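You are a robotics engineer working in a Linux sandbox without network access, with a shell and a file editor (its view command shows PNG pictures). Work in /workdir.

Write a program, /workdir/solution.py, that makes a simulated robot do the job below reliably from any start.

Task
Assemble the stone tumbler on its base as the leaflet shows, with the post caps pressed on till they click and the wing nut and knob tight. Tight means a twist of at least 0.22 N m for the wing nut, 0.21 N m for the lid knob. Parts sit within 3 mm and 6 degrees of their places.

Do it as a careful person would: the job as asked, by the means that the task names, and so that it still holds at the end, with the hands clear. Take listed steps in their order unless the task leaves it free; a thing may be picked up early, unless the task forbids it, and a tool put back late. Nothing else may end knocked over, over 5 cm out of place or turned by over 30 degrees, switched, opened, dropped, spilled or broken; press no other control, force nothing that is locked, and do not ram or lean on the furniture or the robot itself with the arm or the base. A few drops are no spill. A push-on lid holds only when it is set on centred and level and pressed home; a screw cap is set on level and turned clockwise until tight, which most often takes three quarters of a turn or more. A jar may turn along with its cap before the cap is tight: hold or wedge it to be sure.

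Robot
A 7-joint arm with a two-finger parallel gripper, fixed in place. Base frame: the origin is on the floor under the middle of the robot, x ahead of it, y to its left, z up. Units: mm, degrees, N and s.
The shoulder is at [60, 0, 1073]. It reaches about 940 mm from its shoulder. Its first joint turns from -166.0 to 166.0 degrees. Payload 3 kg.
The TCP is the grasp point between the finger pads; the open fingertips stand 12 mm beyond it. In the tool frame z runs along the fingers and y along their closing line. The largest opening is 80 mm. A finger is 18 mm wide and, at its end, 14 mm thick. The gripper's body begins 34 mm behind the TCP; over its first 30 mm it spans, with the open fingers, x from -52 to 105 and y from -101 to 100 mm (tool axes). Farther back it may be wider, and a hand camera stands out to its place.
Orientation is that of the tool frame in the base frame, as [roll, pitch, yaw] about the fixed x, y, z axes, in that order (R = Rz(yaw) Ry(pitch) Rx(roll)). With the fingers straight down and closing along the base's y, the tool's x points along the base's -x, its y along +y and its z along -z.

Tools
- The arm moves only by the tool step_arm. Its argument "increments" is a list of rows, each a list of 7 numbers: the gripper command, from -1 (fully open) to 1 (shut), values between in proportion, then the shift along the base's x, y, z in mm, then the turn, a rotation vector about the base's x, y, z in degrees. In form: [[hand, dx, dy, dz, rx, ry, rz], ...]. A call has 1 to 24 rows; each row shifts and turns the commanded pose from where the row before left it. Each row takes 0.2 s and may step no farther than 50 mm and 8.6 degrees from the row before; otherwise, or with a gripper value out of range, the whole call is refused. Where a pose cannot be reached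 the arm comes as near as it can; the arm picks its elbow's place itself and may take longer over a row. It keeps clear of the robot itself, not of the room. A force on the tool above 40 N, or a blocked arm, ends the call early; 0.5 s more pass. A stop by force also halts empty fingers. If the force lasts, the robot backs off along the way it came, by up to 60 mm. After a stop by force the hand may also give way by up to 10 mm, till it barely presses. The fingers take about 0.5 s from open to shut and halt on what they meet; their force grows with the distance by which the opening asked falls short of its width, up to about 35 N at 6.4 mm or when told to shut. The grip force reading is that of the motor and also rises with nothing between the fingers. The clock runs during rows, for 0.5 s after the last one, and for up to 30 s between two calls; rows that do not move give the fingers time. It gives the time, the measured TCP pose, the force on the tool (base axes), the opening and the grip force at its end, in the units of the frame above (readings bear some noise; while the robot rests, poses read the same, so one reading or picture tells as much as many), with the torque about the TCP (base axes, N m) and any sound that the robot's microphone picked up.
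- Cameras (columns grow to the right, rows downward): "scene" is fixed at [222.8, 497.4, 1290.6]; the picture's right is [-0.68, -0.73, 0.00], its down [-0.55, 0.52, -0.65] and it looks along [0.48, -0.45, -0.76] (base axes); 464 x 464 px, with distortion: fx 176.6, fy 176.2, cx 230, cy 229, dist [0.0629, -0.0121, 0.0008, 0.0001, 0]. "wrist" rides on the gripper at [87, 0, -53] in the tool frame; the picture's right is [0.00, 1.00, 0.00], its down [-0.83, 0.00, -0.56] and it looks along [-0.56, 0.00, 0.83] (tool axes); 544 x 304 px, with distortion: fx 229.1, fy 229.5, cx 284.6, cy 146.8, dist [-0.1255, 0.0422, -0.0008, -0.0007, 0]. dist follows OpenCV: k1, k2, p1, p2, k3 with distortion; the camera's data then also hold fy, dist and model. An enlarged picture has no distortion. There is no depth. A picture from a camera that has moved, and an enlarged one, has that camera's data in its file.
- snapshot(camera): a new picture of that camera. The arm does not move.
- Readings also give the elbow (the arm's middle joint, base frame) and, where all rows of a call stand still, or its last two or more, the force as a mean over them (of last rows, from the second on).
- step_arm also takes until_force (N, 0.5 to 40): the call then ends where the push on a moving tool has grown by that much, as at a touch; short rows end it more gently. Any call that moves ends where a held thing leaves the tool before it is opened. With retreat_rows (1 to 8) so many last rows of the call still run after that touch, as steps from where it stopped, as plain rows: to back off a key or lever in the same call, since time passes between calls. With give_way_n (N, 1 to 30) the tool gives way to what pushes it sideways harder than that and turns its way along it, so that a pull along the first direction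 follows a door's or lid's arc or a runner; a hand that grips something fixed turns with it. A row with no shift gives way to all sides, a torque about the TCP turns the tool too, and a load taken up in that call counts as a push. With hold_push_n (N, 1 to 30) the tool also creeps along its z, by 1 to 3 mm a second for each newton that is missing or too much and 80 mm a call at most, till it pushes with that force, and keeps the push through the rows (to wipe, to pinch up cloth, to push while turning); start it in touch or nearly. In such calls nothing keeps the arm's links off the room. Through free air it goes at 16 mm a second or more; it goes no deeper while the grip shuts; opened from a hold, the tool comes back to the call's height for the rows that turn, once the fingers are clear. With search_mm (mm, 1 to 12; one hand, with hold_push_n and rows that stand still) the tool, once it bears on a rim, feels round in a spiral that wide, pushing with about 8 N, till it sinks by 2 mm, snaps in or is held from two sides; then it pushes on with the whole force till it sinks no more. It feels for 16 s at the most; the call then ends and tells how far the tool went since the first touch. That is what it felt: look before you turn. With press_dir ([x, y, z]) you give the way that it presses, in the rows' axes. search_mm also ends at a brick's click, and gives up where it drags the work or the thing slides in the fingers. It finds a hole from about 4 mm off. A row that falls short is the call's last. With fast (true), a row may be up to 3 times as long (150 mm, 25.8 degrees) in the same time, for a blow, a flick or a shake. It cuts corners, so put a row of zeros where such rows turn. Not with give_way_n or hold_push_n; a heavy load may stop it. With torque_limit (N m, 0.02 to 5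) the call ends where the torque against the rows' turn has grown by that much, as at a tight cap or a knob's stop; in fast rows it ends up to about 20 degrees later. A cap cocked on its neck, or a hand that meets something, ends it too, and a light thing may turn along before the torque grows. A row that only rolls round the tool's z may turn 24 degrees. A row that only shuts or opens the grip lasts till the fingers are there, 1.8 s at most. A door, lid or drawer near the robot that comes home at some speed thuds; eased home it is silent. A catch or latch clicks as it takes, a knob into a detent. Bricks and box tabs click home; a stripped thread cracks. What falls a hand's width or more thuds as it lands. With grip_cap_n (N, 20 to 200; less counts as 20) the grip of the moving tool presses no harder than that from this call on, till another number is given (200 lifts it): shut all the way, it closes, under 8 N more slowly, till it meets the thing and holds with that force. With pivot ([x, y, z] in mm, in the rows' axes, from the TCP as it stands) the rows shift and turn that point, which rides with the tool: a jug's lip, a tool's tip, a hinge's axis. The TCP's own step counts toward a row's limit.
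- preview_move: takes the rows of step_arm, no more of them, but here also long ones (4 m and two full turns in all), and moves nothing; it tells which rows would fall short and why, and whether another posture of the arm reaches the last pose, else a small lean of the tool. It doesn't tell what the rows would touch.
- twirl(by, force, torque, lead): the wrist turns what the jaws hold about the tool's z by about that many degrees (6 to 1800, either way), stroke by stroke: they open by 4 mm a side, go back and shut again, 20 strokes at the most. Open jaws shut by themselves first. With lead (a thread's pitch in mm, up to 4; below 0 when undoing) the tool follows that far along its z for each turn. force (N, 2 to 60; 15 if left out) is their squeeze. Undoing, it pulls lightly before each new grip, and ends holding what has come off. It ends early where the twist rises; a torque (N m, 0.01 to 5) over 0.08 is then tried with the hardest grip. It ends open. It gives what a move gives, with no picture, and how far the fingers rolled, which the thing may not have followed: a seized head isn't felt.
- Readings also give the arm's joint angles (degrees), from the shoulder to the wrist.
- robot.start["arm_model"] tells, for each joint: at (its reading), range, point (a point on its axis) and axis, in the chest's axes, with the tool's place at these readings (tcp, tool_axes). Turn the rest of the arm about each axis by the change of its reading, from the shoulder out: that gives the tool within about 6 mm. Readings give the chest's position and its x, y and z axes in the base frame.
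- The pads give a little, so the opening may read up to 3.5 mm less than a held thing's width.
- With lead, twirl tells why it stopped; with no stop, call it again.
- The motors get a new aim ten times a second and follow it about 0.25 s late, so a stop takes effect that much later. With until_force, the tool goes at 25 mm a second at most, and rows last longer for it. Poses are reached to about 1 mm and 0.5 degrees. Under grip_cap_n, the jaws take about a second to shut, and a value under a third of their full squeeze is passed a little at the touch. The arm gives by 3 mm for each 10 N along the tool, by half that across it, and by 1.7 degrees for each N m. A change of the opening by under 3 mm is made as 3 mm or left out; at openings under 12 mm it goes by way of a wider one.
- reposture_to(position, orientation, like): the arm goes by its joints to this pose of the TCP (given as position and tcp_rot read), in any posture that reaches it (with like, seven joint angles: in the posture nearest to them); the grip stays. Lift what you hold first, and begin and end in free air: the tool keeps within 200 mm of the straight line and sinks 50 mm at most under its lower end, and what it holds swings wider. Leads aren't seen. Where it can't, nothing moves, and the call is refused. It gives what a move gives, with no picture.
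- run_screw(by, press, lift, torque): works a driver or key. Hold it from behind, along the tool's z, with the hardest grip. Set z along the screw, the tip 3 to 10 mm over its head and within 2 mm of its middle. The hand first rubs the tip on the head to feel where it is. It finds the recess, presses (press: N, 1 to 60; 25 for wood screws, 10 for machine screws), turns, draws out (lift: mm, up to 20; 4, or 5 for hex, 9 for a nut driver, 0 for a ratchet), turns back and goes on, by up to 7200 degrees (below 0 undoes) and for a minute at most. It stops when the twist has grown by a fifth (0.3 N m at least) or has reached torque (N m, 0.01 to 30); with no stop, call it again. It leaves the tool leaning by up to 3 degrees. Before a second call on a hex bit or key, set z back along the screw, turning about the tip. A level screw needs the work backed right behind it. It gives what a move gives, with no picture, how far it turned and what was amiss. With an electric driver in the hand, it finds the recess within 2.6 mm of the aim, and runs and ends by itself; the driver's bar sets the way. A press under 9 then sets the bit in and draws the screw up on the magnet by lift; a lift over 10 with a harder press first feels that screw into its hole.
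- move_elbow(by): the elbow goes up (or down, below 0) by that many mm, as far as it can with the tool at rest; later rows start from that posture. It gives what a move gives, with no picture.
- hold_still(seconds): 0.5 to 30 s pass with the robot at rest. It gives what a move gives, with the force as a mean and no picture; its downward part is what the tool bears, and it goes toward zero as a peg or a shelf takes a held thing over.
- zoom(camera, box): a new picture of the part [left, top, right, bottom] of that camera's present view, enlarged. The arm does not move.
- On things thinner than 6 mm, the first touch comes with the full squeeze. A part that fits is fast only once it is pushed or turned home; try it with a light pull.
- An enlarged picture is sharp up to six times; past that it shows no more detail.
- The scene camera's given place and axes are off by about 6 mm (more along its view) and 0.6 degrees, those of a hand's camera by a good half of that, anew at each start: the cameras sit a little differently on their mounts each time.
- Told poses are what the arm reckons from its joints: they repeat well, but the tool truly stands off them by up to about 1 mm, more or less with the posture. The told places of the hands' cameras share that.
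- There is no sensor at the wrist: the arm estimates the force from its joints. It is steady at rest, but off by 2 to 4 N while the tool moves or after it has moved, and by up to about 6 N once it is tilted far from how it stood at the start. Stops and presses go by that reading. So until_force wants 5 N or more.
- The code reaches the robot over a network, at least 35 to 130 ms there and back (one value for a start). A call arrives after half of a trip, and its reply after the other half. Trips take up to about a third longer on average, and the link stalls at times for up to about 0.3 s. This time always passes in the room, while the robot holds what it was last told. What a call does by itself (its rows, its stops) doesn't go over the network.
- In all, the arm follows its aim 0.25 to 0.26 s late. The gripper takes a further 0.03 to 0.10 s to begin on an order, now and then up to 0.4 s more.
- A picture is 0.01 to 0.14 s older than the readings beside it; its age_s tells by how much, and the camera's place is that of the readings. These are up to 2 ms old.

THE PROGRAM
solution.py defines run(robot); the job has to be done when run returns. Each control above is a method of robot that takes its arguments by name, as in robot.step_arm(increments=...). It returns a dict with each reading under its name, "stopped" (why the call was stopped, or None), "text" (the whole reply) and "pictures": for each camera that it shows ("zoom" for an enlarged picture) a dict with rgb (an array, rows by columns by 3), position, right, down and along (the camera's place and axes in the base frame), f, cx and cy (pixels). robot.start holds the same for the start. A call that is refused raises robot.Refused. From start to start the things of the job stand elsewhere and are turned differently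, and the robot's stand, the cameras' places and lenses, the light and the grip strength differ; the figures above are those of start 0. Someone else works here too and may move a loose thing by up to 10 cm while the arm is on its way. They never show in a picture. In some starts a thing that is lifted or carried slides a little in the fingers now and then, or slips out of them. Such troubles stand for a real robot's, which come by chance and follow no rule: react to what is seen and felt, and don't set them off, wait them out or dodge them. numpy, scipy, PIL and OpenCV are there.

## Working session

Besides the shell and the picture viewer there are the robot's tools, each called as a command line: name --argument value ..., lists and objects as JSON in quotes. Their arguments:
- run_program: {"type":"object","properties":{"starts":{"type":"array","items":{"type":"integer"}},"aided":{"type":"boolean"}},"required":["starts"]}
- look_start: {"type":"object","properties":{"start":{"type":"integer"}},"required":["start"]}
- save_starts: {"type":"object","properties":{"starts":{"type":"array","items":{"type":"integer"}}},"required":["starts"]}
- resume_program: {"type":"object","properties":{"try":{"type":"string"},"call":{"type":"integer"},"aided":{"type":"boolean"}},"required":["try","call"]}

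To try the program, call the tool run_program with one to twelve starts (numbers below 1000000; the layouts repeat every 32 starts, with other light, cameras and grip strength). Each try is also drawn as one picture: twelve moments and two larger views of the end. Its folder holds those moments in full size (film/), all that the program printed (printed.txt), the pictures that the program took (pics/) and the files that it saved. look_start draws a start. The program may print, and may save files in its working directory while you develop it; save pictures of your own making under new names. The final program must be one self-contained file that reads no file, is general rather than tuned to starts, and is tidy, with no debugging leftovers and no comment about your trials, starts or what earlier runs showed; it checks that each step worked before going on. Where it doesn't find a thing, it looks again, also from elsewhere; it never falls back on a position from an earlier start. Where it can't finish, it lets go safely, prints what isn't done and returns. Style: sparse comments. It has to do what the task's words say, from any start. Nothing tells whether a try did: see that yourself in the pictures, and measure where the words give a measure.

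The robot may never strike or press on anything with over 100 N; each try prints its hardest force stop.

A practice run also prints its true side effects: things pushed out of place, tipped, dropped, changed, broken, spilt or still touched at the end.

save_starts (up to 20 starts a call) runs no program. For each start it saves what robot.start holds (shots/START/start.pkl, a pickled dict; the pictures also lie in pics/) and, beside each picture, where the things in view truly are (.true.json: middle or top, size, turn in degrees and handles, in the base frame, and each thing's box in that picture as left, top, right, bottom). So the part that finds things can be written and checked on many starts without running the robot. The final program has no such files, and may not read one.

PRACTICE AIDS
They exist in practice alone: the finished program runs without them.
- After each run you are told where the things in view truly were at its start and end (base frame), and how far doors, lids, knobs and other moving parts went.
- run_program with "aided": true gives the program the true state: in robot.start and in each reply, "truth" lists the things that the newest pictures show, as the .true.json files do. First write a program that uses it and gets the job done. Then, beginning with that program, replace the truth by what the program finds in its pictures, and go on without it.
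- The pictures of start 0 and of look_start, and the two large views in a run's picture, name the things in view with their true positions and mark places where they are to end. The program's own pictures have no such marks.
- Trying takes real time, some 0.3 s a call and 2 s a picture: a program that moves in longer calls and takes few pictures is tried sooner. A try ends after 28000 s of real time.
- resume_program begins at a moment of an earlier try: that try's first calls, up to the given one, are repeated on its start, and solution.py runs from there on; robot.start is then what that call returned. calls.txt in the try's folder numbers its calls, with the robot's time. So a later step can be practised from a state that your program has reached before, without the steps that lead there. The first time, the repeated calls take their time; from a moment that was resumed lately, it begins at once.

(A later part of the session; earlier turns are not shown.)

View /workdir/v.png

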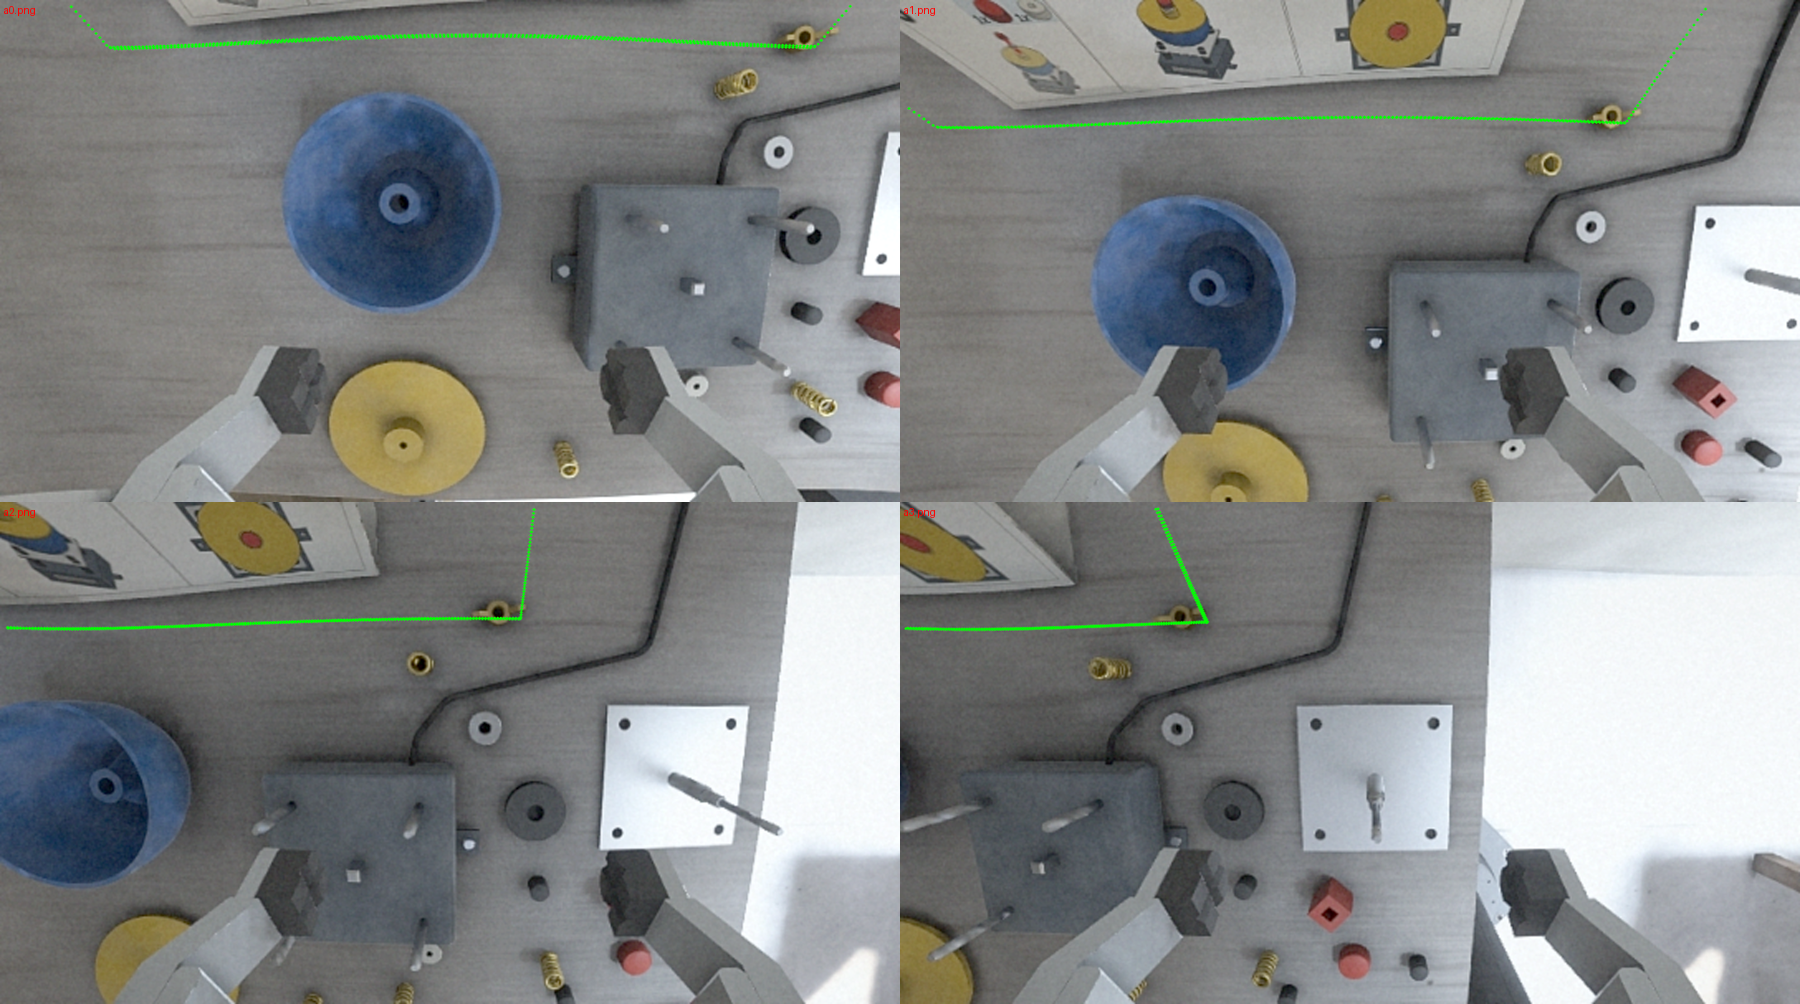

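```bash
cd /workdir; wc -l p*.py; cat p5_plan.py
```

```text
  300 p1_geom.py
  184 p2_vision.py
  180 p3_arm.py
  188 p4_find.py
  442 p5_plan.py
  663 p6_job.py
 1957 total


# ---------------------------------------------------------------- room for the hand

CABLE = np.array([(75, -40, 25), (128, -68, 6), (172, -237, 6), (292, -267, 6)], float)
LEAFLET_CORNER = (195, -130)
FIXTURES = Shape([box((-13, 13), (-98, 98), (0, 9)),
                  *(Hull([p + d for p in pair for d in square(3, 0) + square(3, -6)])
                    for pair in zip(CABLE, CABLE[1:])),
                  Hull([(u, v, z) for v in (-130, 480) for u, z in ((195, 0), (195, 4), (380, 215), (384, 215))])])
RACK_CORNER = np.array([-398.0, 210.0])
SHELF_POST = Shape([box(RACK_CORNER[0] - np.array([52, 0]), RACK_CORNER[1] + np.array([0, 52]), (100, 600))])
HAND = Shape([Hull([(sx * x, sy * y, z) for sx in (1, -1) for sy in (1, -1) for x, y, z in
                    ((18, 102, -34.3), (21, 102, -60), (18, 102, -98), (33, 36, -88), (33, 36, -104))]),
              Lathe([(0, 0), (45, 0), (45, 70), (0, 70)], at=(0, 0, -175)),
              box((-53, -18), (-17, 17), (-87, -45)),
              Hull([(92 + x, y, -64 + z) for x, z in ((0, 18), (18, 0), (0, -18), (-18, 0)) for y in (-16, 16)]),
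              Hull([(x, y, z + dz) for x, z in ((30, -95), (85, -72)) for y in (-12, 12) for dz in (-7, 7)])])
MARGINS = (2, 4, 7, 12)
CRAMP = np.array([np.inf, 7.0, 2.5, 0.7, 0.0])


def posture(tools):
    """With the elbow straight up: the last joint's place, where the two before it cross, and the way to the elbow."""
    z = tools[:, :3, 2]
    last = tools[:, :3, 3] - FLANGE * z
    wrist = last + 88 * unit(SHOULDER - last)
    for _ in range(3):
        back, far = unit(SHOULDER - wrist), np.linalg.norm(SHOULDER - wrist, axis=1, keepdims=True)
        angle = np.arccos(np.clip((LOWER_ARM ** 2 - UPPER_ARM ** 2 + far ** 2) / (2 * LOWER_ARM * far), -1, 1)) + 0.21
        forearm = np.cos(angle) * back + np.sin(angle) * unit((0, 0, 1) - back * back[:, 2:])
        square = forearm - z * (forearm * z).sum(1, keepdims=True)
        wrist = last + 88 * unit(square * np.sign((square * back).sum(1, keepdims=True)))
    return last, wrist, forearm


def strain(tools):
    """A cost that grows toward the limits of the arm's reach and of its last joint, and toward a straight wrist."""
    last, wrist, forearm = posture(tools)
    stretch, side = np.linalg.norm(wrist - SHOULDER, axis=1), unit(wrist - last)
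    bend = np.degrees(np.arctan2((forearm * side).sum(1), -(forearm * tools[:, :3, 2]).sum(1)))
    roll = np.abs(wrap(heading(np.einsum('ni,nij->nj', side, tools[:, :3, :2])) - np.mean(YAW_RANGE)))
    cost = ((np.maximum(stretch - 660, 0) / 28) ** 2 + (np.maximum(310 - stretch, 0) / 45) ** 2
            + (np.clip(20 - bend, 0, 24) / 12) ** 2 + (roll / 170) ** 4)
    return np.where((stretch < 712) & (stretch > 215) & (roll < np.ptp(YAW_RANGE) / 2), cost, np.inf)


def overreach(tools):
    """By how much each pose lies beyond the arm's easy reach."""
    return np.maximum(np.linalg.norm(posture(tools)[1] - SHOULDER, axis=1) - 690, 0)


def drawn_in(tool):
    """The pose, brought nearer if it is beyond easy reach."""
    return frame(*unit(SHOULDER[:2] - tool[:2, 3]) * overreach(tool[None])) @ tool


@cache
def hand_points(gap):
    """The underside of the hand; the body's points lie 3 mm outside it."""
    body, fingers = HAND.skin(6), finger_shape(gap).skin(5)
    body, fingers = (p[~shape.contains(p + (0, 0, 4))] for p, shape in ((body, HAND), (fingers, finger_shape(gap))))
    points = np.vstack([body + (0, 0, 3), fingers])
    return np.float32(points[np.unique(np.round(points / 2.5), axis=0, return_index=True)[1]].T)


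class Terrain:
    """The heights of these (shape, pose) pairs, as a hand that comes straight down meets them."""

    def __init__(self, things, near, rise=0.0):
        self.corner, self.size, self.rise = np.r_[np.round(near[:2, 3]) - 250.5, 0], 500, rise
        points = np.vstack([apply(pose, shape.skin(2.5)) for shape, pose in things])
        heights = np.full(self.size ** 2, TABLE - 2, np.float32)
        np.maximum.at(heights, self.cells(*(points - self.corner).T[:2]), np.float32(points[:, 2]))
        discs = [cv2.getStructuringElement(cv2.MORPH_ELLIPSE, (2 * margin + 1,) * 2) for margin in MARGINS]
        self.maps = [cv2.dilate(heights.reshape(self.size, -1), disc).ravel() for disc in discs]
        self.tall = KDTree(points[points[:, 2] > TABLE + 45][::7], 32, balanced_tree=False)

    def cells(self, x, y):
        return x.clip(0, self.size - 1).astype(np.int32) * self.size + y.clip(0, self.size - 1).astype(np.int32)

    def shortfalls(self, tools, gap):
        """How far each pose would have to rise to keep each of the margins."""
        x, y, z = (np.float32(tools[:, i, :3]) @ hand_points(round(gap)) + np.float32(tools[:, i, 3:] - self.corner[i])
                   for i in range(3))
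        cells = self.cells(x, y)
        return np.array([(heights.take(cells) - z).max(1) for heights in self.maps]).T

    def link_cost(self, tools):
        last, wrist, forearm = posture(tools)
        left = unit(np.cross(tools[:, :3, 2], wrist - last))
        centres = np.array([(last + wrist) / 2, *(wrist + back * forearm + aside * left for back, aside in FOREARM)])
        room = self.tall.query(centres, distance_upper_bound=LINK_RADIUS + 25)[0].min(0) - LINK_RADIUS
        return np.where(room > 0, (np.maximum(25 - room, 0) / 12) ** 2, np.inf)

    def rate(self, tools, gap, slack=0.0):
        """Costs, infinite for poses that are out of reach or would touch, and by how much each has to be raised."""
        cost = np.maximum(strain(tools), strain(raised(tools, self.rise))) + self.link_cost(tools)
        possible, lift = np.isfinite(cost), np.zeros(len(tools))
        if possible.any():
            short = self.shortfalls(tools[possible], gap)
            lift[possible] = np.clip(short[:, 2], 0, slack)
            cost[possible] += CRAMP[(short <= lift[possible, None]).sum(1)]
        return cost + lift / 40, lift


# ---------------------------------------------------------------- the parts, and ways to hold them

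ROD_TIP_HEIGHT = 84.3 + ROD_TOP


class Seat(NamedTuple):
    """Where a part goes. Heights count from the table: its underside, and the top of what it goes onto.

    It may be let go up to `slide` above that, and can then catch at `snag`.
    A fallen part is set down with the hand at `tilt`.
    """
    kind: str
    z: float
    guide: float = ROD_TIP_HEIGHT
    at: tuple = (0, 0)
    slide: float = 0.0
    tilt: float = None
    snag: float = 0.0


STEPS = [[Seat('spring', 50, POST_TOP, at) for at in POSTS] + [Seat('coupling', 50, SHAFT_TOP)],
         [Seat('platform', 84.3, POST_TOP)],
         [Seat('cap', 89, POST_TOP, at) for at in POSTS],
         [Seat('cushion', 88.6, slide=90, snag=41)], [Seat('bowl', 98.8)],
         [Seat('spacer', 139, slide=40, snag=11)], [Seat('nut', 154.5, slide=24)],
         [Seat('lid', 168)], [Seat('washer', 196)], [Seat('knob', 210)]]


class Hold(NamedTuple):
    """The pads meet the part at `level`, `depth` beyond the TCP; the fingertips stay above `floor`.

    In a tight place the hand may stand `ahead` of the part's middle, or `skew` degrees off its yaws.
    """
    width: float
    level: float
    depth: float = 8.0
    cost: float = 0.0
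    yaws: tuple = tuple(range(0, 360, 10))
    floor: float = 0.0
    aside: float = 0.0
    best_tilt: float = 0.0
    tilt_cost: float = 1.0
    ahead: float = 0.0
    skew: float = 0.0

    @property
    def opening(self):
        return max(self.width + 9, 20) + 0.4 * self.skew

    def tool(self, tilt, side=0.0):
        tool = hand_pose((self.ahead, side, self.level), 0, tilt) @ frame(z=-self.depth)
        return raised(tool, max(self.floor + 2 - apply(tool, FINGERTIPS)[:, 2].min(), 0))

    @cache
    def ways(self):
        """The tool's poses in the part's frame (tilts by yaws) and the tilts' costs."""
        ways = list(product(TILTS, {self.aside, -self.aside}))
        return (np.array([TURNS @ self.tool(tilt, side) for tilt, side in ways]),
                np.array([self.cost + self.tilt_cost * ((tilt - self.best_tilt) / 16) ** 2 for tilt, _ in ways]))


FINGERTIPS = [(10, 0, 12.2), (-10, 0, 12.2)]
ROLLS = {(45, -30): 0, (-30, 45): 1, (37, -30): 3, (-21, 47): 4}
WIDE_ROLLS = {(52, -35): 0, (-35, 52): 1}
TILTS = (-30, -20, -12, -6, 0, 6, 12, 18, 25, 32, 40)
YAWS = np.arange(0, 360, 10)
TURNS = np.array([frame(yaw=yaw) for yaw in YAWS])
FLATS = (0, 90, 180, 270)
BESIDE_WINGS = tuple((side + d) % 360 for side in (0, 180) for d in range(-30, 31, 10))
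HOLDS = {
    'spring': [Hold(18, 25, 3, tilt_cost=0.5), Hold(18, 32, 3, 1.5, tilt_cost=0.5)],
    'coupling': [Hold(27.7, 25, 3, 0, FLATS, tilt_cost=0.5), Hold(27.7, 31, 5, 1.5, FLATS, tilt_cost=0.5)],
    'platform': [Hold(5.6, 102, 3, tilt_cost=0.5)],
    'cap': [Hold(17.5, 11, 5), Hold(17.5, 16, 5, 1.5), Hold(17.5, 17, 8, 5)],
    'cushion': [Hold(54, 5), Hold(54, 9, cost=4)],
    'bowl': [Hold(4, 64, 3, aside=71.6, best_tilt=30, tilt_cost=0.2)],
    'spacer': [Hold(27.5, 5), Hold(27.5, 9, cost=4)],
    'nut': [Hold(19, 6, yaws=BESIDE_WINGS), Hold(19, 11, 8, 4, BESIDE_WINGS), Hold(43, 10, 5, 6, (90, 270))],
    'lid': [Hold(35.6, 16, floor=10), Hold(35.6, 24, cost=3)],
    'washer': [Hold(23.5, 5), Hold(23.5, 9, cost=4)],
    'knob': [Hold(30.8, 6), Hold(30.8, 12, cost=4)],
    'lying nut': [Hold(43, 9.6, yaws=(0, 180))],
    'upturned nut': [Hold(19, 13, yaws=BESIDE_WINGS), Hold(43, 9, 5, 3, (90, 270))],
}
HOLDS.update({f'upturned {kind}': HOLDS[kind] for kind in ('cap', 'knob')})
HOLDS.update({f'lying {kind}': [Hold(width, level * across, 8, cost + extra, yaws, tilt_cost=0.4)
                                for width, yaws, cost in ((across, (0, 180), 0), (length, (90, 270), 2))
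                                for level, extra in ((0.5, 0), (0.75, 3))]
              for kind, across, length in (('spring', 18, 33.5), ('coupling', 27.7, 33), ('cap', 17.5, 20),
                                           ('spacer', 27.5, 10), ('washer', 23.5, 10), ('knob', 30.8, 18))})
MAKESHIFTS = {form: [hold._replace(cost=hold.cost + 4 + abs(ahead) / 2 + skew / 8, ahead=ahead, skew=skew)
                     for skew in (0, 10, 20, 30)[:1 + 3 * ('lying' in form)] for ahead in (0, 5, -5)
                     for hold in holds if (skew or ahead) and LOOKS[form].face[2] < 30]
              for form, holds in HOLDS.items()}
AWKWARD = 7.0


def fitting_turns(seat):
    """Indices of the yaws at which the part goes onto its seat."""
    return np.flatnonzero(YAWS % (90 if seat.guide and LOOKS[seat.kind].period == 90 else 10) == 0)


class Part:
    """`form` is the kind, with 'lying' or 'upturned' before it if the part has fallen over."""

    def __init__(self, form, pose):
        self.form, self.kind, self.pose, self.shape = form, form.split()[-1], pose, SHAPES[form]
        self.size, self.height = np.hypot(*self.shape.skin(6)[:, :2].T).max(), self.shape.skin(6)[:, 2].max()
        self.barred, self.moves, self.seat = [], 0, None
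        self.fast, self.fallen = self.kind not in ('cap', 'nut', 'knob'), form != self.kind

    def shunned(self, tools):
        """Extra costs for coming at the part in a way that has failed before."""
        return sum(6 * (np.abs(tools[:, :3, :3] - tool[:3, :3]).max((1, 2)) < 0.4) for tool in self.barred)

    def bounds(self, pose, margin):
        return apply(pose, np.vstack([circle(self.size + margin, z) for z in (-margin / 2, self.height + margin / 2)]))


class Grasp(NamedTuple):
    cost: float
    part: Part = None
    hold: Hold = None
    tool: np.ndarray = None
    seat: Seat = None


def cheapest(grasps):
    return min(grasps, key=lambda grasp: grasp.cost, default=Grasp(np.inf))


class Bench:
    """What stands where, and what the hand can do there."""

    def __init__(self, base):
        self.base = self.rod = base
        self.loose, self.fitted = [], []
        self.steps = [list(step) for step in STEPS]
        self.shelf = Terrain([(SHELF_POST, base)], base)

    def strain(self, tools):
        """Costs of poses above the table's things."""
        return strain(tools) + self.shelf.link_cost(tools)

    def room(self):
        """A function that tells how near balls of the arm come to the tall parts or, with 15 mm to spare, the rack."""
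        points = np.vstack([apply(pose, shape.skin(6)) for shape, pose in self.solids(self.parts())])
        tall = KDTree(points[points[:, 2] > TABLE + 70], 32, balanced_tree=False)

        def nearest(balls):
            offsets = (apply(inv(self.base), balls)[:, :2] - RACK_CORNER) * (1, -1)
            rack = np.linalg.norm(np.maximum(offsets, 0), axis=1).min() - 15
            return min(rack, tall.query(balls, distance_upper_bound=100)[0].min()) - LINK_RADIUS

        return nearest

    def target(self, seat):
        return (self.base if seat.guide <= POST_TOP else self.rod) @ frame(*seat.at, seat.z)

    def parts(self, *without):
        return [part for part in self.fitted + self.loose if part not in without]

    def solids(self, parts):
        return [(SHAPES['base'], self.base)] + [(part.shape, part.pose) for part in parts]

    def terrain(self, near, parts):
        return Terrain(self.solids(parts) + [(FIXTURES, self.base), (SHELF_POST, self.base)], near,
                       self.ceiling(parts) + 22 - near[2, 3])

    def ceiling(self, parts):
        return max(apply(pose, shape.skin(6))[:, 2].max() for shape, pose in self.solids(parts))

    def rate_seat(self, seat, tools, gap, parts):
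        """Costs and lifts for letting go at the seat, with the tool at these poses in the seat's frame."""
        tools = self.target(seat) @ tools
        cost, lift = self.terrain(self.target(seat), parts).rate(tools, gap, seat.slide)
        return cost + strain(raised(tools, seat.guide - seat.z + 20)), lift

    def grasp(self, part, parts, seats=()):
        """The cheapest way to take the part from among `parts`, such that it can go to one of the seats."""
        best, terrain = Grasp(np.inf, part), self.terrain(part.pose, parts)
        sequels = {seat: self.sequel(part, seat) for seat in seats}
        for hold in HOLDS[part.form] + MAKESHIFTS[part.form] * (not any(seat.guide for seat in seats)):
            tools, own = hold.ways()
            allowed = np.isin(YAWS, np.add.outer(hold.yaws, (hold.skew, -hold.skew)) % 360)
            useful = own < best.cost
            if not useful.any():
                continue
            tools, cost = tools[useful], np.full((useful.sum(), len(YAWS)), np.inf)
            takes = (part.pose @ tools[:, allowed]).reshape(-1, 4, 4)
            taking = terrain.rate(takes, hold.opening)[0] + part.shunned(takes)
            cost[:, allowed] = own[useful, None] + taking.reshape(len(tools), -1)
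            for seat in seats or [None]:
                useful = cost.min(1) < best.cost
                if seat and seat.guide and seat.kind == 'knob':
                    useful &= tools[:, 0, 2, 2] < -0.999
                if not useful.any():
                    break
                total = cost[useful]
                if seat:
                    placing = self.rate_seat(seat, tools[useful].reshape(-1, 4, 4), hold.opening, parts)[0]
                    placing = placing.reshape(total.shape)
                    total = total + np.min([np.roll(placing, -k, 1) + sequels[seat][k] for k in fitting_turns(seat)], 0)
                tool = tools[useful].reshape(-1, 4, 4)[total.argmin()]
                best = cheapest([best, Grasp(total.min(), part, hold, tool, seat)])
        return best

    def rolls(self, part, place):
        """Ways to right a fallen part at a place: the hold, the last tilt, and by the part's yaw, tools and costs."""
        hold = Hold(43 if part.kind == 'nut' else HOLDS[part.kind][0].width, part.height / 2, 0, floor=0.5)
        terrain, rolls = self.terrain(place, self.parts(part)), ROLLS
        if part.form == 'upturned knob':
            hold, rolls = hold._replace(level=15, depth=8), WIDE_ROLLS
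        for (first, last), own in rolls.items():
            tools = TURNS @ frame(yaw=180 * (last > first)) @ hold.tool(first)
            yield hold, last, tools, own + terrain.rate(place @ tools, hold.opening)[0]

    def sequel(self, part, seat):
        """For each yaw at which the part may be set down, the cost of righting it from there if that is still due."""
        if not part.fallen or seat.tilt is not None:
            return np.zeros(len(YAWS))
        costs = np.min([roll[-1] for roll in self.rolls(part, self.target(seat))], 0)
        return np.resize(costs.reshape(-1, LOOKS[part.form].period // 10 or 1).min(0), len(YAWS)).clip(0, 30) / 2

    def righting(self, part):
        """A grasp that rolls a fallen part toward upright by tilting the hand."""
        parts, spots, options = self.parts(part), list(self.free_spots(part))[:4], []
        for hold, last, tools, taking in self.rolls(part, part.pose):
            taking = np.where(YAWS % (LOOKS[part.form].period or 10), np.inf, taking + part.shunned(part.pose @ tools))
            for rank, spot in enumerate(spots if np.isfinite(taking.min()) else []):
                placing = self.rate_seat(spot, TURNS @ hold.tool(last), hold.opening, parts)[0].min() + rank / 2
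                seat = spot._replace(tilt=last)
                options.append(Grasp(taking.min() + placing, part, hold, tools[taking.argmin()], seat))
        return cheapest(options)

    def foreseen(self, part):
        """The cost of fitting this part as the last of its step."""
        seats = [seat for step in self.steps for seat in step]
        step = next(step for step in self.steps if part.kind in [seat.kind for seat in step])
        own = next(seat for seat in step if seat.kind == part.kind)
        done = [seat for seat in seats[:seats.index(step[-1]) + 1] if seat != own]
        waiting = [p for p in self.loose if p is not part and p.kind not in [seat.kind for seat in done]]
        return self.grasp(part, self.fitted + [Part(s.kind, self.target(s)) for s in done] + waiting, [own]).cost

    def next_grasp(self):
        """What to take next: a part for its seat, or one that has to go to a free spot on the table first."""
        for part in self.loose:
            if part.fallen:
                grasp = self.righting(part)
                if grasp.cost > AWKWARD + 5 * part.moves and (clearing := self.clearing(part)).cost < grasp.cost - 4:
                    return clearing
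                if np.isfinite(grasp.cost):
                    return grasp
        step = self.steps[0]
        due = [part for part in self.loose if part.form in [seat.kind for seat in step]]
        if not due:
            seen = any(part.kind == step[0].kind for part in self.loose)
            raise Trouble(f'there is no room to right the {step[0].kind}' if seen else f'no {step[0].kind} is in sight')
        if step[0].kind in ('platform', 'bowl'):
            for part in self.loose:
                if part not in due and apart(part.pose, self.base) < 260 and (later := self.foreseen(part)) > AWKWARD:
                    clearing = self.clearing(part)
                    if clearing.cost < later - 2:
                        return clearing
        options = []
        for part in due:
            now = self.grasp(part, self.parts(part), [seat for seat in step if seat.kind == part.kind])
            later = self.foreseen(part) if len(due) > 1 and now.cost > 1 else now.cost
            if min(now.cost, later) > 2 * AWKWARD and (clearing := self.clearing(part)).cost < min(now.cost, later) - 4:
                return clearing
            options.append((now.cost - 0.9 * min(later, 30), now))
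        best = min(options, key=lambda option: option[0])[1]
        best = best if np.isfinite(best.cost) else self.clearing(best.part)
        if np.isinf(best.cost):
            raise Trouble(f'there is no room to grip the {step[0].kind}')
        return best

    def clearing(self, part, depth=2):
        """A grasp that moves the part itself or a neighbour that is in its way."""
        best = self.removal(part)
        if best.cost <= AWKWARD:
            return best
        near = [other for other in self.loose if other is not part and apart(other.pose, part.pose) < 130 + other.size]
        alone = self.grasp(part, self.parts(part, *near))
        if alone.cost >= best.cost - 4:
            return best
        best = cheapest([best] + [self.removal(other, part) for other in near
                                  if self.grasp(part, self.parts(part, other)).cost < best.cost - 4])
        if np.isfinite(best.cost) or not depth:
            return best
        tool, gap = part.pose @ alone.tool[None], alone.hold.opening
        crowd = [other for other in near if np.isinf(self.terrain(part.pose, [other]).rate(tool, gap)[0])]
        best = cheapest(self.removal(other, part, crowd) for other in crowd)
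        return best if np.isfinite(best.cost) else cheapest(self.clearing(other, depth - 1) for other in crowd)

    def removal(self, part, blocked=None, crowd=()):
        """A grasp that takes the part to a free spot; the cost includes that of then taking `blocked`."""
        if part.moves >= 3 or np.isinf(self.grasp(part, self.parts(part)).cost):
            return Grasp(np.inf)
        options = []
        for seat in self.free_spots(part, blocked):
            grasp = self.grasp(part, self.parts(part), [seat])
            if blocked and np.isfinite(grasp.cost):
                freed = self.grasp(blocked, self.parts(part, blocked, *crowd) + [Part(part.form, self.target(seat))])
                grasp = grasp._replace(cost=grasp.cost + freed.cost + 2)
            options.append(grasp)
            if sum(np.isfinite(option.cost) for option in options) > 2 or grasp.cost < 4:
                break
        return cheapest(options)

    def free_spots(self, part, blocked=None):
        """Places on the table that are well clear of everything, the best first."""
        inset = 70 if 'lying' in part.form else part.size
        u, v = np.meshgrid(np.arange(-220 + inset, 170, 10), np.arange(-335 + inset, 330 + part.size, 10))
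        spots = np.stack([u.ravel(), v.ravel()], 1)
        things = self.solids(self.parts(part)) + [(FIXTURES, self.base)]
        points = np.vstack([apply(inv(self.base) @ pose, shape.skin(6)) for shape, pose in things])
        room, tall = (KDTree(p[:, :2]).query(spots)[0] - part.size for p in (points, points[points[:, 2] > 45]))
        reach = np.linalg.norm(spots - apply(inv(self.base), SHOULDER)[:2], axis=1)
        merit = np.minimum(room, 45) + 0.3 * np.minimum(tall, 120) - 0.3 * np.maximum(np.abs(reach - 560) - 130, 0)
        if blocked:
            away = np.linalg.norm(spots - (inv(self.base) @ blocked.pose)[:2, 3], axis=1) - part.size
            merit += 0.5 * np.minimum(away, 120)
        merit[room < 10] = -np.inf
        for _ in range(10):
            if np.isfinite(merit.max()):
                spot = spots[merit.argmax()]
                merit[np.linalg.norm(spots - spot, axis=1) < 35] = -np.inf
                yield Seat(part.kind, 0, 0, tuple(spot))

    def note(self, part):
        """The part is now on its seat."""
        self.loose = [other for other in self.loose if other is not part]
        self.fitted.append(part)
        self.steps[0].remove(part.seat)
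        self.steps = [step for step in self.steps if step]
```

```bash
cd /workdir; cat p3_arm.py
```

```text
# ---------------------------------------------------------------- the arm

YAW_RANGE = (-108.0, 198.0)
STRIDE = 45.0
UPPER_ARM, LOWER_ARM, FLANGE, LINK_RADIUS = 326.6, 392.8, 207.0, 55.0
FOREARM = np.array([(0, -5), (0, 35), (0, 75), (50, 72), (100, 62), (150, 45), (200, 22),
                    *product(range(50, 400, 50), [0])])


def unwound(yaw, point):
    """The yaw, counted so that the last joint stays within its travel at that point."""
    middle = azimuth(point) + np.mean(YAW_RANGE)
    return middle + wrap(yaw - middle)


def raised(pose, dz):
    return frame(z=dz) @ pose


class Linkage:
    """The arm's joints, which get from pose to pose with the least turning that will do."""

    def __init__(self, start):
        model, chest = start['arm_model'], np.array(start['chest position'])
        self.zero, self.limits = np.array(model['at']), np.array(model['range']).T
        self.points, self.axes = model['point'] + chest, unit(np.array(model['axis']))
        turn = Rotation.from_matrix(np.array(model['tool_axes']).T)
        self.tool = twist(model['tcp'] + chest, turn.as_rotvec(degrees=True))

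    def place(self, angles):
        """The tool's pose, a point on each joint's axis, and these axes."""
        moved, points, axes = np.eye(4), [], []
        for point, axis, turn in zip(self.points, self.axes, Rotation.from_rotvec(
                self.axes * (angles - self.zero)[:, None], degrees=True).as_matrix()):
            points.append(apply(moved, point))
            axes.append(moved[:3, :3] @ axis)
            moved = moved @ np.vstack([np.c_[turn, point - turn @ point], (0, 0, 0, 1)])
        return moved @ self.tool, np.array(points), np.array(axes)

    def step(self, angles, goal, swivel=0.0):
        """The angles at a pose nearby; `swivel` swings the elbow to the right on top of that."""
        for push in (swivel, 0):
            tool, points, axes = self.place(angles)
            rates = np.c_[np.cross(axes, tool[:3, 3] - points) / 1000, axes].T
            error = np.r_[np.degrees((goal - tool)[:3, 3] / 1000), untwist(goal @ inv(tool))[3:]]
            idle = np.linalg.svd(rates)[2][-1]
            elbow, wrist = points[[3, 5]] - SHOULDER
            leftward = np.cross(elbow, wrist) @ (idle[:3] @ np.cross(axes[:3], elbow))
            turns = rates.T @ np.linalg.solve(rates @ rates.T + 1e-4 * np.eye(6), error)
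            angles = np.clip(angles + turns - push * np.sign(leftward) * idle, *self.limits)
        return angles

    def foresee(self, angles, poses):
        """The angles at each pose, balls that cover wrist and forearm, and how far to the left the elbow ends."""
        track, balls = [], []
        for pose in poses:
            angles = self.step(angles, pose)
            tool, points, axes = self.place(angles)
            track.append(angles)
            balls += [(apply(tool, (0, 0, -FLANGE)) + points[5]) / 2, *(points[5] + FOREARM @ [-axes[4], axes[5]])]
        elbow, wrist = points[[3, 5]] - SHOULDER
        return np.array(track), np.array(balls), elbow @ unit(np.cross((0, 0, 1), wrist))


class Arm:
    """`pose` and `aim` are those of the fingers, which stand `offset` off the told TCP."""

    def __init__(self, robot):
        self.robot, self.grip, self.heard = robot, -1.0, ''
        self.mount = self.offset = np.eye(4)
        self.linkage = Linkage(robot.start)
        self.read(robot.start)
        self.aim = self.pose
        self.lens = robot.start['pictures']['wrist']
        self.bracket = inv(self.pose) @ View(self.lens).told

    def read(self, reply):
        self.reply = reply
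        turn = Rotation.from_euler('xyz', reply['tcp_rot'], degrees=True)
        self.pose = twist(reply['position'], turn.as_rotvec(degrees=True)) @ self.offset
        self.gap, self.angles = reply['finger_gap'], np.array(reply['joint angles'])
        self.force = np.array(reply.get('mean force', reply['ft_force']))
        self.heard += str(reply.get('heard', ''))
        self.stopped = reply['stopped'] or next((key for key in reply if key.startswith('out of reach')), None)

    def adjust(self, mount, offset):
        self.mount, self.offset = mount, offset
        self.pose, self.aim, self.bracket = self.pose @ offset, self.aim @ offset, inv(offset) @ self.bracket

    @property
    def point(self):
        return self.pose[:3, 3]

    def follow(self, poses, rest=1, **options):
        """Commands these poses, one after the other. False if the arm stopped on the way."""
        rows = []
        for pose in poses:
            shift, turn = ((pose - self.aim) @ inv(self.offset))[:3, 3], untwist(pose @ inv(self.aim))[3:]
            n = int(max(np.linalg.norm(shift) / 49.5, np.linalg.norm(turn) / 8.5)) + 1
            rows += [[self.grip, *(shift / n).tolist(), *(turn / n).tolist()]] * n
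            self.aim = pose
        rows += [[self.grip] + [0.0] * 6] * rest
        for first in range(0, len(rows), 24):
            self.read(self.robot.step_arm(increments=rows[first:first + 24], **options))
            if self.stopped:
                self.aim = self.pose
                if 'blocked' in self.stopped:
                    raise Trouble('the arm is blocked')
                return False
        return True

    def line(self, start, goal, step=STRIDE, turn_step=8.2):
        """Poses along a straight line, the yaw going the way that the last joint allows."""
        yaws = [unwound(yaw_of(p), p[:3, 3]) for p in (start, goal)]
        leans = [untwist(frame(yaw=-y) @ p @ DOWN)[3:] for y, p in zip(yaws, (start, goal))]
        turn = abs(yaws[1] - yaws[0]) + np.linalg.norm(leans[1] - leans[0])
        n = int(np.ceil(max(np.linalg.norm(goal[:3, 3] - start[:3, 3]) / step, turn / turn_step, 0.01)))
        shares = np.arange(1, n + 1) / n
        if n > 2 and step > 10:
            shares = np.r_[0.4 / n, shares[:-1], 1 - 0.4 / n, 1]
        return [frame(*((1 - s) * start[:3, 3] + s * goal[:3, 3]), (1 - s) * yaws[0] + s * yaws[1])
                @ twist(turn=(1 - s) * leans[0] + s * leans[1]) @ DOWN for s in shares]

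    def path(self, *goals, step=STRIDE):
        poses = []
        for goal in goals:
            poses += self.line(poses[-1] if poses else self.aim, goal, step)
        return poses

    def move(self, *goals, step=STRIDE, rest=2, **options):
        return self.follow(self.path(*goals, step=step), rest, **options)

    def go(self, *goals, **options):
        if not self.move(*goals, **options):
            raise Trouble(f'the arm stopped on its way: {self.stopped}')

    def creep(self, goal, force):
        """Goes slowly down to the goal; False if something holds the hand up twice."""
        return any(self.move(goal, step=step, until_force=force) or self.point[2] < goal[2, 3] + 1 for step in (4, 2))

    def use(self, control, **options):
        """Calls a control that moves the arm by itself."""
        self.read(getattr(self.robot, control)(**options))
        self.aim = self.pose

    def settle(self, goal, tolerance):
        """Takes out what friction leaves between the tool and the goal."""
        for _ in range(3):
            error = goal[:3, 3] - self.point
            turn = untwist(goal @ inv(self.pose))[3:]
            if max(np.linalg.norm(error[:2]), abs(error[2]) / 2, np.abs(turn).max() / 1.5) < tolerance:
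                break
            aim = twist(turn=0.6 * turn) @ self.aim
            aim[:3, 3] = self.aim[:3, 3] + 0.8 * error
            if not self.move(aim, rest=1):
                break

    def open_to(self, gap):
        self.grip = float(np.clip(1 - gap / 40, -1, 1))
        self.follow([], 3)

    def camera(self, tool=None):
        return (self.pose if tool is None else tool) @ self.bracket @ self.mount

    def view(self, picture):
        view = View(picture, self.mount)
        view.tool, view.gap = view.told @ inv(self.bracket), self.gap
        view.hidden_by = [(finger_shape(round(self.gap)), view.tool)]
        return view

    def snapshot(self):
        return self.view(self.robot.snapshot(camera='wrist')['pictures']['wrist'])

    def zoom(self, points):
        """An enlarged picture that holds these points."""
        view = View(self.lens)
        view.pose = self.camera()
        return self.view(self.robot.zoom(camera='wrist', box=view.box(points))['pictures']['zoom'])
```

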